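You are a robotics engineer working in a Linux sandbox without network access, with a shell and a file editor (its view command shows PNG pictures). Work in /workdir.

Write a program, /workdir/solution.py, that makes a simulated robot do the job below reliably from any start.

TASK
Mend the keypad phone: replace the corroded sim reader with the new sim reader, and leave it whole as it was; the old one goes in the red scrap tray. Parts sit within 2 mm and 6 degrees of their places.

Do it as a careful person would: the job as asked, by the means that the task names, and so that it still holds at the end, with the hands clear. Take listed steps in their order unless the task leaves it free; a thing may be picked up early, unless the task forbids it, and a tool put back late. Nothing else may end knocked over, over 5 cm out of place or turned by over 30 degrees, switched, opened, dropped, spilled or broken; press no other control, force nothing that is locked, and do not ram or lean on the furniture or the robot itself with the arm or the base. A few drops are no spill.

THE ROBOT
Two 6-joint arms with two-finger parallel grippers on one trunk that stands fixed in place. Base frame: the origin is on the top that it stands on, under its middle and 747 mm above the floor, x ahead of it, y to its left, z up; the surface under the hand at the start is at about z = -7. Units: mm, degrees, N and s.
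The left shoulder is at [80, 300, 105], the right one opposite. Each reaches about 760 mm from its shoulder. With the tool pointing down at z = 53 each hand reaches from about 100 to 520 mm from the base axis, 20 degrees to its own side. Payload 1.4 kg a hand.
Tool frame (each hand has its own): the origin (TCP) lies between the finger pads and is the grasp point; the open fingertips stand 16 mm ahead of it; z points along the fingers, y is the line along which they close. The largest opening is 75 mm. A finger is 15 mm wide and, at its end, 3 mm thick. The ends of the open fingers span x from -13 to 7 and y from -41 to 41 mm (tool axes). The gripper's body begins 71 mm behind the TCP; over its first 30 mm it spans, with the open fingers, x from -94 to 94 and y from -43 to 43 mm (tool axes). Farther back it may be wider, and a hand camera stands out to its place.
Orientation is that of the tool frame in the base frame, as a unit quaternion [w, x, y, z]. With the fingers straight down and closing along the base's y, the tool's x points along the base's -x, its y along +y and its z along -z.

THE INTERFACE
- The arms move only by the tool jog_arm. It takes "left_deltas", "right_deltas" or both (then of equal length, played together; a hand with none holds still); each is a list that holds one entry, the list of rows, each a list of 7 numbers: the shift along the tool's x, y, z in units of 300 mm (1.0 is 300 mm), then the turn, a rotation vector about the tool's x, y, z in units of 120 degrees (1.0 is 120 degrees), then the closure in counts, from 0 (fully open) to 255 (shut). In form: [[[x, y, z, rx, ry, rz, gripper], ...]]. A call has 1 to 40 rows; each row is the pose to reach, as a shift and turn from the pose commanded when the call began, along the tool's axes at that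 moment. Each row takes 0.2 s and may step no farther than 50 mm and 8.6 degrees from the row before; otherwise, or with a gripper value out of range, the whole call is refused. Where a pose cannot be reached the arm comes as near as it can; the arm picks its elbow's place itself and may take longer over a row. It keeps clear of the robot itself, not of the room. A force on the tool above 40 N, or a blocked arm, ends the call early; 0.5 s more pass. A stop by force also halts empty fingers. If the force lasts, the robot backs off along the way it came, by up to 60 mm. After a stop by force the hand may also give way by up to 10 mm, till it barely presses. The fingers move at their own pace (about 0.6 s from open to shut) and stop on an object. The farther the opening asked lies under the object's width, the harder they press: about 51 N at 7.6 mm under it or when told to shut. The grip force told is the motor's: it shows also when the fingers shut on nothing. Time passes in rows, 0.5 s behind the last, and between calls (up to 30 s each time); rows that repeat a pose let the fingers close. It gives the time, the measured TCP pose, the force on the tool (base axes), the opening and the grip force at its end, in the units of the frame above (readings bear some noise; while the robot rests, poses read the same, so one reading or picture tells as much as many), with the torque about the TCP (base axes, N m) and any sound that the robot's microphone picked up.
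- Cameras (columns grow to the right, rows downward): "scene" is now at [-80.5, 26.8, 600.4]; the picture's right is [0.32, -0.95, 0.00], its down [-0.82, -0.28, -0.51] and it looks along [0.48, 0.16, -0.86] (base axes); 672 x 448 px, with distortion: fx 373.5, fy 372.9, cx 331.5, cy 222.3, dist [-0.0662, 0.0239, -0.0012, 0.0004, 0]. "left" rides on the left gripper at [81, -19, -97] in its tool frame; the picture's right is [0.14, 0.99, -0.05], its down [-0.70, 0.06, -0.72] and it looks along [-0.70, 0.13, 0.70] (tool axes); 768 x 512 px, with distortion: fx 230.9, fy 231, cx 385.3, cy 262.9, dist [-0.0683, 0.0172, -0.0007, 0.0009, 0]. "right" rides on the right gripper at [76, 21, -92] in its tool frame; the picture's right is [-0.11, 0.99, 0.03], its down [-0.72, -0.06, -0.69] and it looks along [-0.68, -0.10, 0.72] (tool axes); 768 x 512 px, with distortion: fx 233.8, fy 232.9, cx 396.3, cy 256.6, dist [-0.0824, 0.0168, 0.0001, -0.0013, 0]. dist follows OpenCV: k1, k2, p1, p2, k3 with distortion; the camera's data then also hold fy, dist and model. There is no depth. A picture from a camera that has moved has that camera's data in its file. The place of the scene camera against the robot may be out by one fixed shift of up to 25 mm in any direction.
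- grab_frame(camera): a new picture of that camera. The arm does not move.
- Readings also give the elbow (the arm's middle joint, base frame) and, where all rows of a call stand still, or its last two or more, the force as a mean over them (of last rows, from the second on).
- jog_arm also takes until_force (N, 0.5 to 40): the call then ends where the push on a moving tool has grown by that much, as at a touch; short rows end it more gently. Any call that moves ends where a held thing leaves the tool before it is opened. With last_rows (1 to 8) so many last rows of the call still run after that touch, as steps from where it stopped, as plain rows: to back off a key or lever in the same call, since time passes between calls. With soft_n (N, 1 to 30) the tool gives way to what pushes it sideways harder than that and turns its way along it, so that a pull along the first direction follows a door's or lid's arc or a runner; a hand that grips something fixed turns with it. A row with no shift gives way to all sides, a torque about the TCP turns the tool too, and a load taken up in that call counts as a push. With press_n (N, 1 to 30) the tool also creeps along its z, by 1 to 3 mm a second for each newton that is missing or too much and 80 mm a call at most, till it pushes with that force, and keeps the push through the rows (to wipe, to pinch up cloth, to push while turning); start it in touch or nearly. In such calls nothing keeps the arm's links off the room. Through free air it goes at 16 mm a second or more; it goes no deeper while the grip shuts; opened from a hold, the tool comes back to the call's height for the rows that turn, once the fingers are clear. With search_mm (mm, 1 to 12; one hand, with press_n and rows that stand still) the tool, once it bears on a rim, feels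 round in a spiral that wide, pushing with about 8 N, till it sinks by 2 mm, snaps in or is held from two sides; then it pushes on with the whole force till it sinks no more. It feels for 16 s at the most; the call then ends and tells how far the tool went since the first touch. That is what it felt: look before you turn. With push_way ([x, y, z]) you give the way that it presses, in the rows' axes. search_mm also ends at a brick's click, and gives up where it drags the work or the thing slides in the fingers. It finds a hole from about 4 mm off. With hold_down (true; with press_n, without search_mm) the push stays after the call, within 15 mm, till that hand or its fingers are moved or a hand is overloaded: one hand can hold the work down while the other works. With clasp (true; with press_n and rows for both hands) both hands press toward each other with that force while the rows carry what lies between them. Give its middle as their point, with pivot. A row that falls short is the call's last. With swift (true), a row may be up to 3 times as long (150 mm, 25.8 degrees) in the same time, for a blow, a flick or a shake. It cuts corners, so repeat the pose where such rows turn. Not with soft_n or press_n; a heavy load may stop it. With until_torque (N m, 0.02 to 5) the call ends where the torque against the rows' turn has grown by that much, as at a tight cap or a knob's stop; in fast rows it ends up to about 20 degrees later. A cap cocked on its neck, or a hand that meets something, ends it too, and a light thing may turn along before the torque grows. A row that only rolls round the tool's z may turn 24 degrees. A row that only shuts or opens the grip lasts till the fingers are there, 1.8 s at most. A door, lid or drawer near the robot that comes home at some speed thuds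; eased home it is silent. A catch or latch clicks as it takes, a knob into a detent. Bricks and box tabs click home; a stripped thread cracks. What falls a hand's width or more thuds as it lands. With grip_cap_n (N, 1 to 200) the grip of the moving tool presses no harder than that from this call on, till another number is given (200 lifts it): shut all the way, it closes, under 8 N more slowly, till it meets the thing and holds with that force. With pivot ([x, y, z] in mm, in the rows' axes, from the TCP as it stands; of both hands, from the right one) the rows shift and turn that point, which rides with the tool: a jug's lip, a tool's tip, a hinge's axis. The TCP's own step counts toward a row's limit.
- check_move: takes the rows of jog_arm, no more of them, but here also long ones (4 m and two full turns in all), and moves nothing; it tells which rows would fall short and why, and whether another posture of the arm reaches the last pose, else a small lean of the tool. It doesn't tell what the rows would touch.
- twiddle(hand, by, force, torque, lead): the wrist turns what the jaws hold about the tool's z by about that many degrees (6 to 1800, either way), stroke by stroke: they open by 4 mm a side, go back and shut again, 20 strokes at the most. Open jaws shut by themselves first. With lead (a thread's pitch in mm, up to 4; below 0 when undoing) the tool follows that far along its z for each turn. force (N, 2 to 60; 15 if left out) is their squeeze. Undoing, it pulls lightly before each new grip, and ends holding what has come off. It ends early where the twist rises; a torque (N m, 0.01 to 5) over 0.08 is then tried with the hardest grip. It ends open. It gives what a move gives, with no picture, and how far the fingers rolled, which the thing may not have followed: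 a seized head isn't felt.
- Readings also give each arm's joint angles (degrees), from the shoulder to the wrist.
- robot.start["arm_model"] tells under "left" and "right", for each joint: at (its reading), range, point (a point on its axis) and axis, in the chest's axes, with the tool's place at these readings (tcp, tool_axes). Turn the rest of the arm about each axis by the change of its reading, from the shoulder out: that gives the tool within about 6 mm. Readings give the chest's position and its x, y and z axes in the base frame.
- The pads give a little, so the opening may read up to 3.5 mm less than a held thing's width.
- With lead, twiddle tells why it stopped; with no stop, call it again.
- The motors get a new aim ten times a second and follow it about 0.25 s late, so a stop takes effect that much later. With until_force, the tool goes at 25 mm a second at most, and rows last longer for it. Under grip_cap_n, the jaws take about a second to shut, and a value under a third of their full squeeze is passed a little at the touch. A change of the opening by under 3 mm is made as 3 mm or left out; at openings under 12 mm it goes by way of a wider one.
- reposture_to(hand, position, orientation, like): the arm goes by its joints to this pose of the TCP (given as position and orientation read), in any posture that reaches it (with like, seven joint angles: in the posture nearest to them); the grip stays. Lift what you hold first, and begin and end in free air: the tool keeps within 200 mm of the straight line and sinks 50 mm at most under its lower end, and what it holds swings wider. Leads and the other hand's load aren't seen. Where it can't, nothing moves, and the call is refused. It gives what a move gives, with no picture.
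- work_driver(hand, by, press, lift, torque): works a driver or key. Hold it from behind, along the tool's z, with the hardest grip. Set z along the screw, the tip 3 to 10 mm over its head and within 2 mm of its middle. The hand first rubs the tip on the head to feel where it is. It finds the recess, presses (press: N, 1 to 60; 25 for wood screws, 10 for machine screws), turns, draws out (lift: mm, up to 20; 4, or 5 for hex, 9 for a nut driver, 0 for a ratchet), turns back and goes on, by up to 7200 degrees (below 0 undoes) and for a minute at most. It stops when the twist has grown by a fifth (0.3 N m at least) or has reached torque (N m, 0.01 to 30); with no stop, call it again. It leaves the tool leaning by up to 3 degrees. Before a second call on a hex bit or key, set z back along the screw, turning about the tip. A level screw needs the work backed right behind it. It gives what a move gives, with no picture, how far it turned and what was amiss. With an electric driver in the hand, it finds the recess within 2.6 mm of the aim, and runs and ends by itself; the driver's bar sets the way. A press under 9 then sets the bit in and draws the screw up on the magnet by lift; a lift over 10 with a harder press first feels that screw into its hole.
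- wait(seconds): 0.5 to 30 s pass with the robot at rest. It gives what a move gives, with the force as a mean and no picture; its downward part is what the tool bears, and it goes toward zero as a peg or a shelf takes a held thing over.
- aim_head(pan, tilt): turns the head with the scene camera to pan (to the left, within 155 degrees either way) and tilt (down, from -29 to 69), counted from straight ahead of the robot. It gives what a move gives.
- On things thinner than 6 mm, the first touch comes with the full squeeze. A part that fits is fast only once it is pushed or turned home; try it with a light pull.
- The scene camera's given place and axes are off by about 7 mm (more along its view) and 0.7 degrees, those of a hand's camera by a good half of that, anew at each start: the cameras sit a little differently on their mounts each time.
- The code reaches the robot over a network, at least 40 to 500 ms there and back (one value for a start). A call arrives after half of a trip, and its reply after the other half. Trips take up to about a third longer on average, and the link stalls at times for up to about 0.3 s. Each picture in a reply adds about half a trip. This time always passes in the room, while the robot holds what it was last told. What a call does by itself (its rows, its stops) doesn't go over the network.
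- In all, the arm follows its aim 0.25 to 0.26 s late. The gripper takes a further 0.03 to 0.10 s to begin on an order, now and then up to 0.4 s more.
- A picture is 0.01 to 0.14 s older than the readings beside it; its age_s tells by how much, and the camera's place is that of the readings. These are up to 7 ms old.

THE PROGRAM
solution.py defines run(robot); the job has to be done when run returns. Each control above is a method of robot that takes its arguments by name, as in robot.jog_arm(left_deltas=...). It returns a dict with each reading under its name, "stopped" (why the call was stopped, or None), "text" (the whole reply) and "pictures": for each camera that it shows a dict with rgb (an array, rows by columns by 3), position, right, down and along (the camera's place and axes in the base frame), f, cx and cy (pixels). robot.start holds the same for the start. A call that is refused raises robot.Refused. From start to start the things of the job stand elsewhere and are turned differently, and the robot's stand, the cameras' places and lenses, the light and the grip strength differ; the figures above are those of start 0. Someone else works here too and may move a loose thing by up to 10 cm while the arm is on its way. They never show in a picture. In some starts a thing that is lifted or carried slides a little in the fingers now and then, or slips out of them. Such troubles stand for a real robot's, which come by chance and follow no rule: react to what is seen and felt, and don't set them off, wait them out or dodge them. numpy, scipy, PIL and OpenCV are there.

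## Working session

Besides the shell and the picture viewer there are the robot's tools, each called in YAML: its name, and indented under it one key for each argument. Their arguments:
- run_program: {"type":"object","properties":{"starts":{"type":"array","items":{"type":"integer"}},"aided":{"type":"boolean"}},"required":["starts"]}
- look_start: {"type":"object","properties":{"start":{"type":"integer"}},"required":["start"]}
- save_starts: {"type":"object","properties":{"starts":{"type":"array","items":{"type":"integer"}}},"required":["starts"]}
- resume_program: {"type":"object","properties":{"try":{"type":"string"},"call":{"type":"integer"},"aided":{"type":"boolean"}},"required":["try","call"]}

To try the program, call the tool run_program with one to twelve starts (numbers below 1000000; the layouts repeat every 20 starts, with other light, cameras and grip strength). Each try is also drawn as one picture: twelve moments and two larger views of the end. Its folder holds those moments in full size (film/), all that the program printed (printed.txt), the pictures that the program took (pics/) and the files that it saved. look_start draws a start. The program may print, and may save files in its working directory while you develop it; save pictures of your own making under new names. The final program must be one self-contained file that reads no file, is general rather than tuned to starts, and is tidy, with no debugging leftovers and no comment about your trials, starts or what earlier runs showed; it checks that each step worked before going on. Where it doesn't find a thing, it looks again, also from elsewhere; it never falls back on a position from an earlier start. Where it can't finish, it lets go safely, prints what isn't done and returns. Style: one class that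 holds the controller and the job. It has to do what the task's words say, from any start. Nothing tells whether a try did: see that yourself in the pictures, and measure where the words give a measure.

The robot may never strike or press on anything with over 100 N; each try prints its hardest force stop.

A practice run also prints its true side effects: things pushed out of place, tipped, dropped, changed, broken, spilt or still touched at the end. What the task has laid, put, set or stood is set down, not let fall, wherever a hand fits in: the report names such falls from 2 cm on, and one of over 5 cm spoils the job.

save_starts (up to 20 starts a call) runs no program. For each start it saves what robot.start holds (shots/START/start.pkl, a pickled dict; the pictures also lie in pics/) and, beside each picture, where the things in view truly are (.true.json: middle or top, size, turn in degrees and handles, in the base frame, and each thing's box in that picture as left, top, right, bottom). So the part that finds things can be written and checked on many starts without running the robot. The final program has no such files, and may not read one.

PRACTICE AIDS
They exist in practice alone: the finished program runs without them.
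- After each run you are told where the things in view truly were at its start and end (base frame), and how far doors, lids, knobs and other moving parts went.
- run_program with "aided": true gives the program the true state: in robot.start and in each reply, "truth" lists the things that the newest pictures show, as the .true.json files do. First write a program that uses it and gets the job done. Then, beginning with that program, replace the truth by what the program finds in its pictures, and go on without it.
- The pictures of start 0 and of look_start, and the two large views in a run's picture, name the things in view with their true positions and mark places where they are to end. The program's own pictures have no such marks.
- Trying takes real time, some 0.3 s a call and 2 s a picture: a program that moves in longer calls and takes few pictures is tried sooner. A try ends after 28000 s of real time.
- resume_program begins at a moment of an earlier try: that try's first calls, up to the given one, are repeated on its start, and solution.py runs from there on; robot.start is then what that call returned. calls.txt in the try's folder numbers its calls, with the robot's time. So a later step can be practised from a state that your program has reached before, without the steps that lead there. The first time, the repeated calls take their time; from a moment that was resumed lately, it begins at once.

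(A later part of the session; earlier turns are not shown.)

```bash
cd /workdir && wc -l src/*.py && cat src/a_geom.py src/b_shapes.py
```

```text
   79 src/a_geom.py
  119 src/b_shapes.py
  245 src/c_vision.py
  281 src/d_arm.py
  226 src/e_see.py
  317 src/f_job.py
 1267 total
"""Replace the corroded sim reader of a keypad phone.

One arm takes off the cover and the battery, lays the old reader in the scrap tray, and fits the new
reader, the battery and the cover. Outlines of the parts are fitted to the hand camera's pictures to
steer the fingers and to check each step. Units: mm, degrees, N. Poses are 4 x 4 matrices.
"""
import re
from collections import namedtuple
from itertools import product
from types import SimpleNamespace

import cv2
import numpy as np
from scipy.ndimage import gaussian_filter1d
from scipy.optimize import least_squares
from scipy.spatial.transform import Rotation

inv, norm = np.linalg.inv, np.linalg.norm


# ---------------------------------------------------------------- geometry

def frame(axes, origin):
    matrix = np.eye(4)
    matrix[:3, :3], matrix[:3, 3] = axes, origin
    return matrix


def pose(x=0.0, y=0.0, z=0.0, rx=0.0, ry=0.0, rz=0.0):
    """The pose with this shift and rotation vector."""
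    return frame(cv2.Rodrigues(np.radians([rx, ry, rz]))[0], (x, y, z))


def numbers(matrix):
    """The shift and rotation vector of a pose."""
    return np.r_[matrix[:3, 3], Rotation.from_matrix(matrix[:3, :3]).as_rotvec(degrees=True)]


def gap(start, goal):
    """The shift and turn from one pose to another, in the outer frame's axes."""
    return numbers(frame(goal[:3, :3] @ start[:3, :3].T, goal[:3, 3] - start[:3, 3]))


def moved(matrix, step):
    """A pose shifted and turned about its own origin, in the outer frame's axes."""
    return frame(pose(*step)[:3, :3] @ matrix[:3, :3], matrix[:3, 3] + step[:3])


def raised(matrix, height):
    return pose(z=height) @ matrix


def apply(matrix, points):
    return np.asarray(points, float) @ matrix[:3, :3].T + matrix[:3, 3]


def heading(matrix):
    return np.degrees(np.arctan2(matrix[1, 0], matrix[0, 0]))


def facing_away(matrix):
    """A pose, turned end for end if its x points backward."""
    return matrix @ pose(rz=180 * (matrix[0, 0] < 0))


def tilt(matrix):
    return np.degrees(np.arccos(np.clip(matrix[2, 2], -1, 1)))


def unit(vectors):
    return vectors / (norm(vectors, axis=-1, keepdims=True) + 1e-12)


def span(reach, step):
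    """Steps from -reach to reach, zero among them."""
    count = int(np.ceil(reach / step))
    return np.arange(-count, count + 1) * float(step)


# ---------------------------------------------------------------- shapes

# A shape is a list of upright slabs with rounded corners: middle, half length, half width, corner
# radius, foot, top, and the shade that sets it off from what is round it (None: it only hides
# others; "brow": the light top against its own side). x runs along the phone toward its lens.
# Sizes are nominal; their scale is measured.
Slab = namedtuple("Slab", "x y half_x half_y radius foot top shade")


def patch(x, y, half_x, half_y, z, shade):
    return Slab(x, y, half_x, half_y, 0.2, z, z, shade)


def disc(x, y, radius, z, shade):
    return Slab(x, y, radius, radius, radius, z, z, shade)


def contacts(x, z, pitch_x, pitch_y, half_x, half_y):
    return [patch(x + a * pitch_x, b * pitch_y, half_x, half_y, z, "gold") for a in (-0.5, 0.5) for b in (-1, 0, 1)]


def shell(z):
    return [Slab(0, 0, 55.2, 24.25, 9, z - 12.4, z - 0.8, "teal"), Slab(0, 0, 55.2, 24.25, 9, z - 0.7, z - 0.7, "brow"),
            Slab(0, 0, 54.1, 23.15, 8, z, z, "brow")]


# The phone's origin is on the table under its middle. A part's origin is the middle of its top,
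# and its first slab is its body.
VICE = [Slab(0, 0, 85.1, 33.8, 6, 0, 7.65, "dark"), Slab(0, 0, 7.9, 47.5, 2, 0, 1.8, "dark"),
        Slab(0, 0, 66, 16, 1, 8, 24.5, None), Slab(-74, 0, 11, 6, 1, 10, 23, None)]
SHAPES = {
    "closed phone": [*VICE, Slab(0, 0, 53, 22, 9, 8, 26, None), *shell(38.6)],
    "phone": [*VICE, Slab(0, 0, 55, 24, 9, 8, 26.2, None), Slab(34, 0, 16, 20, 4, 26, 35.5, None),
              Slab(-46, 0, 5, 19, 4, 26, 35.5, None), patch(-62.2, 0, 4.8, 15.8, 24.6, "light"),
              *(disc(0, y, 3.6, 3.6, "light") for y in (-39.8, 39.8)),
              *(disc(x, y, 1.35, 36.7, "light") for x in (-46.95, 21.4, 44.6) for y in (-15.5, 15.5)),
              disc(42.7, 0, 4.3, 36.75, "light"), disc(42.7, 0, 2.35, 36.8, "dark"),
              disc(27.2, 0, 7.2, 36.7, "light"), *contacts(-13.5, 27.5, 5.8, 4.84, 1.5, 1.0)],
    "cover": [*shell(0), disc(42.9, 0, 4.35, -0.1, "dark")],
    "battery": [Slab(0, 0, 25.55, 16.3, 0.6, -4.7, 0, "pale"), patch(0, 0, 25.45, 16.2, 0, "brow"),
                patch(21.3, 0, 4.05, 15.8, 0.2, "blue")],
    "old reader": [Slab(0, 0, 8, 9.5, 0.3, -3.7, 0, None), patch(0, 0, 7.6, 9.1, 0.2, "pale")],
    "new reader": [Slab(0, 0, 8, 9.5, 0.3, -3.7, 0, None), patch(0, 0, 8, 9.5, 0, "pale"),
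                   *contacts(0, 0.1, 6.4, 4.56, 2.0, 1.23)],
}

# Where a part sits in the phone; how deep the fingers take it; how far it sinks from the rim of its
# seat; how high over its seat it may rest till it is pressed; whether it snaps in (those that don't
# are the same end for end); the share of its edges that must show, and of its top that is teal.
Part = namedtuple("Part", "seat_x seat_z grip_depth pocket rest snaps likeness teal")
PARTS = {
    "cover": Part(0, 38.6, 7, 10.5, 3, True, 0.5, (0.4, 1)),
    "battery": Part(-13.3, 36.65, 4, 3, 2.5, True, 0.55, (0, 0.45)),
    "old reader": Part(-13.5, 31.1, 2.6, 1.7, 1.1, False, 0.5, (0.1, 0.9)),
    "new reader": Part(-13.5, 31.1, 2.3, 1.7, 1.1, False, 0.7, (0, 0.08)),
}
COVER_GRIP_WIDTH = 48.15

# The hand's frame: origin between the fingertips, x away from its camera, z up along the fingers.
TOOL_TO_HAND = pose(z=16, ry=180)
# Cross sections of a finger: height, least x, greatest x, thickness.
FINGER = [(0, -6.2, 5.2, 2.9), (20, -6.4, 23, 6.3), (45, -7, 55, 20), (76, -7, 75, 40)]
FULL_OPENING = 75.0
GRIP_FORCE = 30
CARRY_HEIGHT = 46
TOUCH_GIVE = 0.55
# Tolerances of the hand's pose, in x, y, z and about them.
ROUGH = (0.9, 0.9, 1.0, 1.2, 1.2, 1.2)
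AT_DEPTH = (1.0, 1.0, 0.45, 1.0, 1.2, 1.5)
CENTRED = (0.8, 0.3, 1.5, 1.0, 1.5, 1.0)
JOINTS = [0, 1, 3, 4, 5, 6]
SHOULDER, ELBOW = np.eye(6)[1:3]
JOINT_FRICTION = np.array([0.5, 0.45, 0.95, 0.55, 0.65, 0.6])
JOINT_BACKLASH = np.array([0.18, 0.04, 0.04, 0.08, 0.04, 0.06])
JOINT_SCATTER = np.array([0.12, 0.14, 0.18, 0.11, 0.09, 0.13])
JOINT_STIFFNESS = np.array([80.0, 80.0, 80.0, 40.0, 15.0, 15.0])


def slab_distance(slab, points):
    """Signed distance from a slab's outline, seen from above."""
    corner = (np.abs(points[..., :2] - (slab.x, slab.y))
              - (slab.half_x - slab.radius, slab.half_y - slab.radius))
    return norm(np.maximum(corner, 0), axis=-1) + np.minimum(corner.max(-1), 0) - slab.radius


def slab_outline(slab, eye):
    """Points of a slab's silhouette as seen from the eye, and their outward normals."""
    core = np.array([slab.half_x, slab.half_y]) - slab.radius
    spacing = np.clip(np.sqrt(slab.half_x * slab.half_y) / 9, 0.9, 3.0)

    def shares(length):
        count = int(round(length / spacing))
        return (np.arange(count) + 0.5) / max(count, 1)

    rim = [((2 * t - 1, s), (0, s)) for s in (-1, 1) for t in shares(2 * core[0])]
    rim += [((s, 2 * t - 1), (s, 0)) for s in (-1, 1) for t in shares(2 * core[1])]
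    rim += [((sx, sy), (sx * np.cos(a), sy * np.sin(a))) for sx, sy in product((-1, 1), repeat=2)
            for a in shares(slab.radius * np.pi / 2) * np.pi / 2]
    places, normals = np.array(rim, float).transpose(1, 0, 2)
    points = (slab.x, slab.y) + places * core + slab.radius * normals
    facing = ((eye[:2] - points) * normals).sum(1)
    shown = (facing > 0.12 * eye[2]) | (slab.shade != "brow")
    return (np.c_[points, np.where(facing > 0, slab.foot, slab.top)][shown],
            np.c_[normals, np.zeros(len(normals))][shown])


def hidden_by(slab, points, eye, margin):
    """Which points the slab hides from the eye."""
    heights = np.linspace(slab.foot, slab.top, 4)[:, None]
    share = (heights - points[:, 2]) / (eye[2] - points[:, 2])
    crossings = points + (eye - points) * share[..., None]
    return ((share > 1e-3) & (slab_distance(slab, crossings) < margin)).any(0)


def finger_corners(opening, side, sections):
    return np.array([(x, side * (opening / 2 + y), z)
                     for z, back, front, thick in sections for x in (back, front) for y in (0, thick)])
```

```bash
cd /workdir && cat src/c_vision.py
```

```text
# ---------------------------------------------------------------- pictures

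Edges = namedtuple("Edges", "points normals tangents shades")
SHADES = ["light", "brow", "dark", "teal", "red", "blue", "gold", "pale"]
LUMA = np.array([0.3, 0.59, 0.11], np.float32)


def make_view(picture):
    """A picture with its lens, its camera's pose and one layer for each shade."""
    rgb = np.asarray(picture["rgb"], np.float32)
    red, green, blue = np.log(rgb + 20).transpose(2, 0, 1)
    light = np.log(rgb @ LUMA + 20)
    layers = [light, light, -light, (green + blue) / 2 - red, red - green, blue - red, red - blue, 2 * blue - red]
    axes = Rotation.from_matrix(np.array([picture[k] for k in ("right", "down", "along")]).T)
    return SimpleNamespace(
        rgb=rgb, linear=(rgb / 255) ** 2.2, size=np.array(rgb.shape[1::-1]),
        layers=np.array([cv2.GaussianBlur(layer, (0, 0), 0.7) for layer in layers]),
        focal=np.array([picture["f"], picture.get("fy", picture["f"])]),
        centre=np.array([picture["cx"], picture["cy"]]),
        dist=np.array(picture.get("dist", np.zeros(5)), float),
        camera=frame(axes.as_matrix(), picture["position"]), blocked=np.zeros(rgb.shape[:2], np.uint8))


def project(view, points):
    """Pixels of points that are given in the camera's frame."""
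    depth = np.maximum(points[..., 2], 1.0)
    x, y = points[..., 0] / depth, points[..., 1] / depth
    k1, k2, p1, p2, k3 = view.dist
    r = np.minimum(x * x + y * y, 5.0)
    gain = 1 + r * (k1 + r * (k2 + r * k3))
    return view.centre + view.focal * np.stack([x * gain + 2 * p1 * x * y + p2 * (r + 2 * x * x),
                                                y * gain + p1 * (r + 2 * y * y) + 2 * p2 * x * y], -1)


def cells(view, pixels):
    """Row and column of the nearest pixels."""
    index = np.clip(np.rint(pixels), 0, view.size - 1).astype(int)
    return index[..., 1], index[..., 0]


def in_sight(view, pixels):
    return ((pixels > 3) & (pixels < view.size - 4)).all(-1) & (view.blocked[cells(view, pixels)] == 0)


def sample(image, pixels):
    flat = pixels.reshape(len(pixels), -1, 2).astype(np.float32)
    values = cv2.remap(image, flat, None, cv2.INTER_CUBIC, borderMode=cv2.BORDER_REPLICATE)
    return values.reshape(pixels.shape[:-1] + image.shape[2:])


def subset(edges, chosen):
    return Edges(*(field[chosen] for field in edges))


def edge_pixels(view, edges, place):
    """Where the edges of a thing at this place fall in the picture, and their normals there."""
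    to_camera = inv(view.camera) @ place
    pixels = project(view, apply(to_camera, edges.points))
    along = unit(project(view, apply(to_camera, edges.points + 0.2 * edges.tangents)) - pixels)
    outward = project(view, apply(to_camera, edges.points + 0.2 * edges.normals)) - pixels
    normals = along[:, ::-1] * (1, -1)
    return pixels, normals * np.sign((normals * outward).sum(1, keepdims=True))


def measure_edges(view, edges, place, reach):
    """Search across each expected edge: the pixels found, their normals and their weights."""
    pixels, normals = edge_pixels(view, edges, place)
    steps = span(reach + 3, 0.25)
    strips = (pixels[:, None, None] + normals[:, None, None] * steps[:, None, None]
              + (normals[:, ::-1] * (1, -1))[:, None, None] * np.array([[-0.7], [0], [0.7]]))
    shade = np.zeros(strips.shape[:2])
    for index in np.unique(edges.shades):
        chosen = edges.shades == index
        shade[chosen] = sample(view.layers[index], strips[chosen]).mean(2)
    fall = -4 * gaussian_filter1d(shade, 1.5, axis=1, order=1) * (np.abs(steps) <= reach)
    rough = steps[(fall * (1 - 0.4 * np.abs(steps) / reach)).argmax(1)]
    change = gaussian_filter1d(sample(view.linear, strips).mean(2), 2, axis=1, order=1)
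    slope = np.select([edges.shades[:, None] < 2, edges.shades[:, None] == 2],
                      [-change @ LUMA, change @ LUMA], norm(change, axis=2))
    peak = np.where(np.abs(steps - rough[:, None]) <= 1.5, slope, -1).argmax(1)
    before, top, after = (slope[np.arange(len(peak)), np.clip(peak + k, 0, len(steps) - 1)] for k in (-1, 0, 1))
    offset = steps[peak] + 0.25 * np.clip(0.5 * (before - after) / (before - 2 * top + after - 1e-12), -1, 1)
    valid = (top >= before) & (top >= after) & in_sight(view, pixels)
    return pixels + normals * offset[:, None], normals, valid * np.clip((fall.max(1) - 0.012) / 0.03, 0, 1)


def fit_edges(view, edges, place, freedom, reaches=(4, 2.5, 1.5), prior=None):
    """Refine a thing's place from its edges. Freedom is the spread of the prior place in the thing's
    own axes; the edges of each shade may also bleed a little. Gives the place and the share of the
    edges that were found on it."""
    if len(edges.points) < 8:
        return place, 0.0
    prior = place if prior is None else prior
    firmness = 1 / np.r_[freedom, np.full(len(SHADES), 0.2)] ** 2
    members, bleed = np.eye(len(SHADES))[edges.shades], np.zeros(len(SHADES))
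    to_camera = inv(view.camera)
    nudges = [pose(*step) for step in np.eye(6) * 0.01]
    for reach in reaches:
        found, normals, weights = measure_edges(view, edges, place, reach)

        def misses(trial):
            pixels = project(view, apply(to_camera @ trial, edges.points))
            return ((pixels - found) * normals).sum(1) + members @ bleed

        for width in (0.8, 0.5, 0.3, 0.25):
            miss = misses(place)
            slopes = np.vstack([[(misses(place @ nudge) - miss) / 0.01 for nudge in nudges], members.T])
            trust = 22 / reach ** 2 * weights / (1 + (miss / (width * reach)) ** 2) ** 2
            pull = firmness * np.r_[numbers(inv(prior) @ place), bleed]
            step = np.linalg.solve((slopes * trust) @ slopes.T + np.diag(firmness), -(slopes * trust) @ miss - pull)
            place, bleed = place @ pose(*step[:6]), bleed + step[6:]
    return place, float(np.mean((weights > 0.2) & (np.abs(misses(place)) < 0.8)))


def search_edges(view, edges, place, shifts, turns=(0,), width=1.5):
    """The best of the shifted and turned places for a thing's edges, and its score."""
    best = (place, -1.0)
    if len(edges.points) < 8:
        return best
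    for turn in turns:
        turned = place @ pose(rz=turn)
        normals = edge_pixels(view, edges, turned)[1] * width
        offsets = shifts @ (inv(view.camera) @ place)[:3, :3].T
        pixels = project(view, apply(inv(view.camera) @ turned, edges.points) + offsets[:, None])
        contrast = (view.layers[(edges.shades, *cells(view, pixels - normals))]
                    - view.layers[(edges.shades, *cells(view, pixels + normals))])
        scores = (np.tanh(contrast / 0.2) * in_sight(view, pixels)).mean(1)
        if scores.max() > best[1]:
            best = (place @ pose(*shifts[scores.argmax()], rz=turn), float(scores.max()))
    return best


def level_shifts(reach, step):
    return np.array([(x, y, 0) for x, y in product(span(reach, step), repeat=2)])


def level_map(view, middle, reach, cell, height):
    """The pixels that show a square of a level plane; rows run along x, columns along y."""
    x, y = np.meshgrid(middle[0] + span(reach, cell), middle[1] + span(reach, cell), indexing="ij")
    return project(view, apply(inv(view.camera), np.dstack([x, y, np.full(x.shape, height)])))


def scan_level(view, slabs, middle, reach, cell, turns, count=3):
    """The level places round a point where the picture looks most like these slabs, with scores."""
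    fields, outlines = {}, {}
    for slab in slabs:
        if slab.shade not in (None, "brow"):
            key = (SHADES.index(slab.shade), middle[2] + (slab.foot + slab.top) / 2)
            outlines.setdefault(key, []).append(np.hstack(slab_outline(slab, np.zeros(3))))
    for shade, height in outlines:
        pixels = level_map(view, middle, reach, cell, height)
        fall = -np.array(np.gradient(cv2.GaussianBlur(sample(view.layers[shade], pixels), (0, 0), 0.6)))
        strength = norm(fall, axis=0)
        fields[shade, height] = fall * in_sight(view, pixels) / (cv2.dilate(strength, None) + 0.02)
    best, best_turn = -1.0, 0.0
    for turn in turns:
        score, total = 0.0, 0
        for key, rims in outlines.items():
            points, normals = (apply(pose(rz=turn), half) for half in np.hsplit(np.vstack(rims), 2))
            index = np.rint(points[:, :2] / cell).astype(int)
            half = np.abs(index).max()
            for axis in (0, 1):
                kernel = np.zeros((2 * half + 1,) * 2, np.float32)
                np.add.at(kernel, tuple((index + half).T), normals[:, axis])
                score = score + cv2.filter2D(fields[key][axis], -1, kernel, borderType=cv2.BORDER_CONSTANT)
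            total += len(points)
        best, best_turn = np.maximum(best, score / total), np.where(score / total > best, turn, best_turn)
    found, steps = [], span(reach, cell)
    for _ in range(count):
        row, column = np.unravel_index(best.argmax(), best.shape)
        found.append((float(best[row, column]), pose(middle[0] + steps[row], middle[1] + steps[column],
                                                     middle[2], rz=best_turn[row, column])))
        best[max(row - 12, 0):row + 13, max(column - 12, 0):column + 13] = -1
    return found


def teal_share(view, slab, place):
    """How much of a slab's top looks teal."""
    face = level_shifts(0.8, 0.1) * (slab.half_x, slab.half_y, 0) + (slab.x, slab.y, slab.top)
    pixels = project(view, apply(inv(view.camera) @ place, face))
    return np.mean(view.layers[(SHADES.index("teal"), *cells(view, pixels))] > 0.2)


def table_colours(view, reach, cell, height):
    """The log colours of a square of the table round the origin, and which cells are in sight."""
    pixels = level_map(view, (0, 0), reach, cell, height)
    colours = np.log(np.maximum(sample(cv2.GaussianBlur(view.rgb, (0, 0), 0.8), pixels), 0) + 20)
    return cv2.GaussianBlur(colours, (0, 0), 0.7), in_sight(view, pixels)


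def table_room(view, reach=600, cell=3):
    """A function that tells how far points lie inside the bare part of the table."""
    colours, seen = table_colours(view, reach, cell, 0)
    smooth = seen & (norm(np.gradient(colours, axis=(0, 1)), axis=0).max(-1) < 0.035)
    _, labels, stats, _ = cv2.connectedComponentsWithStats(smooth.astype(np.uint8), connectivity=4)
    areas = np.r_[0, stats[1:, cv2.CC_STAT_AREA]] * cell ** 2
    tints = colours - colours.mean(-1, keepdims=True)
    near = norm(np.array(np.meshgrid(span(reach, cell), span(reach, cell))), axis=0) < 330
    alike = norm(tints - np.median(tints[smooth & near], axis=0), axis=-1) < 0.07
    room = cell * cv2.distanceTransform(((areas > 20000)[labels] & alike).astype(np.uint8), cv2.DIST_L2, 3)

    def room_at(points):
        index = np.clip(np.rint((points[..., :2] + reach) / cell), 0, len(room) - 1).astype(int)
        return room[index[..., 0], index[..., 1]]

    return room_at


def find_tray(view, reach=450, cell=2):
    """The place of the red patch that is most like the tray, or None."""
    colours, seen = table_colours(view, reach, cell, 14)
    redness = colours[..., 0] - colours[..., 1]
    mask = (seen & (redness > max(np.median(redness[seen]), 0.1) + 0.25)).astype(np.uint8)
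    found = []
    for outline in cv2.findContours(mask, cv2.RETR_EXTERNAL, cv2.CHAIN_APPROX_SIMPLE)[0]:
        (y, x), sides, _ = cv2.minAreaRect(outline)
        short, long = np.sort(sides) * cell
        if 65 < short < 140 and 95 < long < 175:
            found.append((cv2.contourArea(outline) / np.prod(sides), x * cell - reach, y * cell - reach))
    return pose(*max(found)[1:]) if found and max(found)[0] > 0.65 else None


def finger_edges(view, hand, opening):
    """The silhouette of the two fingertips."""
    rows = []
    for side in (-1, 1):
        corners = finger_corners(opening, side, FINGER[:2])
        pixels = project(view, apply(inv(view.camera) @ hand, corners))
        hull = corners[cv2.convexHull(pixels.astype(np.float32), returnPoints=False).ravel()]
        for a, b in zip(hull, np.roll(hull, -1, axis=0)):
            if min(a[2], b[2]) == 0:
                for t in np.linspace(0.15, 0.85, 10) if norm(a - b) > 5 else np.linspace(0.35, 0.65, 5):
                    point = a + t * (b - a)
                    rows.append((point, unit(point - corners.mean(0)), unit(b - a), SHADES.index("dark")))
    return Edges(*map(np.array, zip(*rows)))


def finger_mask(view, hand, opening, margin):
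    mask = np.zeros_like(view.blocked)
    for side, index in product((-1, 1), range(len(FINGER) - 1)):
        corners = apply(inv(view.camera) @ hand, finger_corners(opening, side, FINGER[index:index + 2]))
        cv2.fillConvexPoly(mask, cv2.convexHull(np.rint(project(view, corners)).astype(np.int32)), 1)
    return cv2.dilate(mask, cv2.getStructuringElement(cv2.MORPH_ELLIPSE, (2 * margin + 1,) * 2))
```

```bash
cd /workdir && cat src/d_arm.py
```

```text
# ---------------------------------------------------------------- the job

class PhoneRepair:
    """The left arm's controller, what is known of the bench, and the steps of the repair.

    Places are kept in the phone's frame. A step that goes wrong raises RuntimeError.
    """

    def __init__(self, robot):
        self.robot = robot
        self.reply = robot.start
        self.base = np.eye(4)
        self.scene_base = np.eye(4)
        self.offsets = np.zeros(6)
        self.trim = np.zeros(6)
        self.scale = 1.0
        self.places = {}
        self.last_seen = {}
        self.tray = None
        self.held = None
        self.grip = np.eye(4)
        self.in_hand = np.eye(4)
        self.latched = False
        self.closure = 0.0
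        self.friction = JOINT_FRICTION
        self.boost = np.zeros((3, 6))
        self.play = np.zeros(6)
        self.readings = self.read_joints()
        self.aim = self.readings.copy()
        self.in_step = True
        self.mount = inv(self.read_hand("left")) @ make_view(robot.start["pictures"]["left"]).camera

    # ------------------------------------------------------------ kinematics

    def read_hand(self, side):
        w, x, y, z = self.reply[side + "_orientation"]
        return frame(Rotation.from_quat([x, y, z, w]).as_matrix(), self.reply[side + "_position"]) @ TOOL_TO_HAND

    def read_joints(self):
        """The joint readings, sharpened by the finer reading of the tool's position."""
        joints = np.array(self.reply["left_joint angles"])[JOINTS]
        hand, jacobian = self.forward(joints)
        miss = self.read_hand("left")[:3, 3] - hand[:3, 3]
        return joints + jacobian[:3].T @ np.linalg.solve(jacobian[:3] @ jacobian[:3].T + 3 * np.eye(3), miss)

    def forward(self, joints):
        """The hand's pose in the base frame at these angles, and its change for a degree of each joint."""
        model = self.robot.start["arm_model"]["left"]
        chain = frame(np.array(self.robot.start["chest axes"]).T, self.robot.start["chest position"])
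        axes, points = [], []
        for index, angle in zip(JOINTS, joints):
            axis, point = unit(np.array(model["axis"][index])), np.array(model["point"][index])
            axes.append(chain[:3, :3] @ axis)
            points.append(apply(chain, point))
            turn = cv2.Rodrigues(axis * np.radians(angle - model["at"][index]))[0]
            chain = chain @ frame(turn, point - turn @ point)
        left, _, right = np.linalg.svd(np.array(model["tool_axes"]).T)
        hand = chain @ frame(left @ right, model["tcp"]) @ TOOL_TO_HAND
        return hand, np.c_[np.radians(np.cross(axes, hand[:3, 3] - points)), axes].T

    def hand_at(self, joints):
        """Where the hand truly is at these angles, as far as the pictures have told."""
        return moved(self.base @ self.forward(joints + self.offsets)[0], self.trim)

    def jacobian(self, joints):
        return np.kron(np.eye(2), self.base[:3, :3]) @ self.forward(joints + self.offsets)[1]

    def joints_for(self, goal, joints=None):
        """Joint angles, clear of their ends, that put the hand at a pose; None if there are none."""
        ends = np.array(self.robot.start["arm_model"]["left"]["range"])[JOINTS] + (3.5, -3.5)
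        ends[2, 0] += 15
        joints = self.joints if joints is None else joints
        weights = np.array([1, 1, 1, 3, 3, 3])
        for _ in range(40):
            miss, jacobian = gap(self.hand_at(joints), goal) * weights, self.jacobian(joints) * weights[:, None]
            step = np.linalg.solve(jacobian.T @ jacobian + 0.01 * np.eye(6), jacobian.T @ miss)
            last, joints = joints, np.clip(joints + step / max(1, np.abs(step).max() / 15), *ends.T)
            if np.abs(joints - last).max() < 0.002:
                break
        return joints if norm(miss) < 0.1 else None

    @property
    def joints(self):
        return self.readings + self.play

    @property
    def hand(self):
        return self.hand_at(self.joints)

    @property
    def opening(self):
        return self.reply["left_gripper_width"]

    @property
    def shoulder(self):
        point = self.robot.start["arm_model"]["left"]["point"][0]
        return apply(self.base, np.add(self.robot.start["chest position"], point))

    # ------------------------------------------------------------ motion

    @staticmethod
    def deltas(start, poses, closure):
        """Rows for the robot that lead from one hand pose through others."""
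        steps = (numbers(TOOL_TO_HAND @ inv(start) @ goal @ inv(TOOL_TO_HAND)) for goal in poses)
        return [[[*(step / np.repeat([300, 120], 3)).tolist(), float(closure)] for step in steps]]

    def jog(self, side, start, path, closure, **options):
        """Send a path of hand poses in the base frame. Gives whether it was followed to its end."""
        rows, last = [], start
        for goal in path:
            step = gap(last, goal)
            count = int(max(norm(step[:3]) / 40, norm(step[3:]) / 8)) + 1
            rows += [moved(last, step * (k + 1) / count) for k in range(count)]
            last = goal
        for first in range(0, len(rows), 40):
            batch = rows[first:first + 40]
            self.reply = self.robot.jog_arm(**{side + "_deltas": self.deltas(start, batch, closure)}, **options)
            for sound in re.findall(r"\b(snap|pop)\b", self.reply["text"]):
                self.latched = sound == "snap"
            if self.reply["stopped"] or "out of reach" in self.reply["text"]:
                return False
            start = batch[-1]
        return True

    def drive(self, aims, **options):
        """Command the left arm through these joint angles. Gives whether the command got to their end."""
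        path = [self.forward(aim)[0] for aim in aims]
        done = self.jog("left", self.forward(self.aim)[0], path, self.closure, **options)
        before, self.readings = self.readings, self.read_joints()
        self.play = np.clip(self.play + before - self.readings, -JOINT_BACKLASH, JOINT_BACKLASH)
        self.aim = aims[-1] if done else self.readings
        self.in_step = self.in_step and done
        return done

    def slack(self, joints):
        """How far each joint trails its command. The shoulder's friction grows with the arm's reach."""
        return self.friction + SHOULDER * norm((self.hand_at(joints)[:3, 3] - self.shoulder)[:2]) / 500

    def feel_slack(self):
        """Rock the joints in free air to learn how far they trail the command, and where that lies."""
        middle, slack, lags = self.aim, self.slack(self.joints), []
        swing = np.array([1, 1, -1, -1, 1, 1]) * (slack + 1.2)
        for sign in (1, -1, 1, -1):
            self.drive([middle + sign * swing * share for share in (0.3, 0.55, 0.75, 0.9, 1, 1, 1)])
            lags.append(self.aim - self.readings)
        self.friction = self.friction + np.abs(lags[0] - lags[1] + lags[2] - lags[3]) / 4 - slack
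        self.aim = self.aim - np.mean(lags, axis=0)
        self.in_step = True
        self.note("slack", self.friction, np.mean(lags, axis=0))  #DEV

    def lead(self, joints, way):
        """The command that brings the joints to these angles, each turning its way or left at ease."""
        return joints + way * (self.slack(joints) + JOINT_BACKLASH) - self.play * (1 - np.abs(way))

    def load(self, force):
        """The lead of the command that makes a blocked hand push upward with this force. The shoulder
        drives; the other joints only hold against it."""
        lead = np.degrees(np.degrees(self.jacobian(self.joints)[2]) * force / 1000 / JOINT_STIFFNESS)
        return np.sign(lead) * np.maximum(np.abs(lead) + self.slack(self.joints) * (1.4 * SHOULDER - 0.4), 0)

    def step_joints(self, change):
        """Turn some of the joints by small angles, and learn from how far they get. The shoulder and
        the elbow stick, so they take a run-up from above."""
        goal = self.joints + change
        run_up = (SHOULDER + ELBOW) * (change != 0) * (np.abs(change) < 0.55) * (0.9 - change)
        aims = [self.lead(self.joints - run_up, -np.sign(run_up))] * 3 if run_up.any() else []
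        way = np.sign(change + run_up).astype(int)
        aim, boost = self.lead(goal, way), self.boost[way, range(6)]
        aims += [aim + way * boost - (change + run_up) * share for share in (0.5, 0, 0, 0)]
        if self.drive(aims + [aim - way * self.slack(goal)] * 2):
            self.boost[way, range(6)] = np.clip(boost + 0.6 * way * (goal - self.joints), -0.6, 0.6)

    def settle(self, goal, tolerance, tries=6):
        """Creep to a nearby pose, each time with those joints whose scatter costs least."""
        for left in range(tries, 0, -1):
            weights = self.weights(tolerance)
            miss, jacobian = weights @ gap(self.hand, goal), weights @ self.jacobian(self.joints)
            if norm(miss) < 1.2:
                return
            options = []
            for used in list(product((0, 1), repeat=6))[1:]:
                change = np.linalg.lstsq(jacobian * used, miss, rcond=1e-6)[0] * used
                scatter = np.sum((jacobian * used * JOINT_SCATTER) ** 2)
                options.append((np.sum((jacobian @ change - miss) ** 2) + scatter / left, change))
            self.step_joints(min(options, key=lambda option: option[0])[1])

    def arc(self):
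        """The hand's move for each millimetre that the shoulder alone raises it."""
        column = self.jacobian(self.joints)[:, 1]
        return column / column[2]

    def weights(self, tolerance):
        """Weighs a miss of the hand; along the shoulder's arc it counts as a miss in height only."""
        shear = np.eye(6)
        shear[:2, 2] = -self.arc()[:2]
        return shear / np.array(tolerance)[:, None]

    def lift(self, height):
        """Raise the hand by the shoulder alone."""
        self.step_joints(SHOULDER * height / self.jacobian(self.joints)[2, 1])

    def sink(self, expected, most):
        """Lower the hand by the shoulder alone, which keeps it on a known arc, until it rests lightly
        on something. Gives whether it does."""
        start, height = self.joints, self.hand[2, 3]
        rate = -self.jacobian(start)[2, 1]
        turned, stall = 0.0, 0.3 + rate / 10
        for turn in np.arange(expected / rate + stall / 2, most / rate + 1.5 * stall, 0.55 * stall):
            ramp = np.linspace(turned, turn, int((turn - turned) * rate / 2.5) + 2)[1:]
            if not self.drive([self.lead(start + SHOULDER * angle, SHOULDER) for angle in (*ramp, turn, turn)]):
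                raise RuntimeError(self.reply["stopped"] or "the arm fell short of a pose")
            if turn - (height - self.hand[2, 3]) / rate > stall:
                return True
            turned = turn
        return False

    def glide(self, *goals):
        """Move in straight lines through poses."""
        aims, last, joints = [], self.hand, self.joints
        for goal in goals:
            step = gap(last, goal)
            count = int(max(norm(step[:3]) / 22, norm(step[3:]) / 5.5)) + 1
            for share in np.r_[np.arange(count) + 0.4, count - 0.2, count] / count:
                ahead = self.joints_for(moved(last, step * share), joints)
                if ahead is None:
                    raise RuntimeError("a pose is out of the arm's reach")
                way = np.clip((ahead - joints) / 0.03, -1, 1)
                aims.append(self.lead(ahead, way))
                joints = ahead
            last = goal
        self.boost[:, 1:3] = 0
        if not self.drive(aims + [aims[-1]] * 2 + [aims[-1] - way * self.slack(joints)]):
            raise RuntimeError(self.reply["stopped"] or "the arm fell short of a pose")

    def route(self, goal):
        """Waypoints that rise, cross over and come down to a pose; None if the arm can't follow them."""
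        start, clear = self.hand, CARRY_HEIGHT + self.overhang()
        up, over = (raised(end, max(clear - end[2, 3], 0)) for end in (start, goal))
        there = self.joints_for(over)
        if there is None:
            return None
        middle = (up[:3, 3] + over[:3, 3]) / 2
        outward = (middle - self.shoulder)[:2]
        way = [up, over, goal]
        if norm(gap(up, over)) > 60:
            middle[:2] += unit(outward) * max(180 - norm(outward), 0)
            way.insert(1, frame(self.hand_at((self.joints + there) / 2)[:3, :3], middle))
        way = [point for last, point in zip([start] + way, way) if norm(gap(last, point)) > 1e-6] or [goal]
        angles = [self.joints]
        for point in way:
            angles.append(self.joints_for(point, angles[-1]))
            if angles[-1] is None:
                return None
        rows = self.deltas(self.forward(self.aim)[0], [self.forward(a)[0] for a in angles[1:]], self.closure)
        return way if "every row is in reach" in self.robot.check_move(left_deltas=rows)["text"] else None

    def travel(self, goals):
        """Go, over everything on the table, to the first of these poses that the arm can reach."""
        if not self.in_step:
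            self.rise(CARRY_HEIGHT + 12)
            self.feel_slack()
        for goal in goals:
            way = self.route(goal)
            if way:
                self.glide(*way)
                return True
        return False

    def rise(self, height):
        """Lift the hand to this height, by the shoulder alone if it can't go straight up."""
        lift = height - self.hand[2, 3]
        if lift > 0 and self.joints_for(raised(self.hand, lift)) is not None:
            self.glide(raised(self.hand, lift))
        elif lift > 0:
            self.lift(lift)

    def set_opening(self, opening):
        """Open or shut the fingers while the joints are at ease."""
        self.closure = np.clip(255 * (1 - opening / FULL_OPENING), 0, 255)
        self.drive([self.readings] * 4, grip_cap_n=GRIP_FORCE)
```

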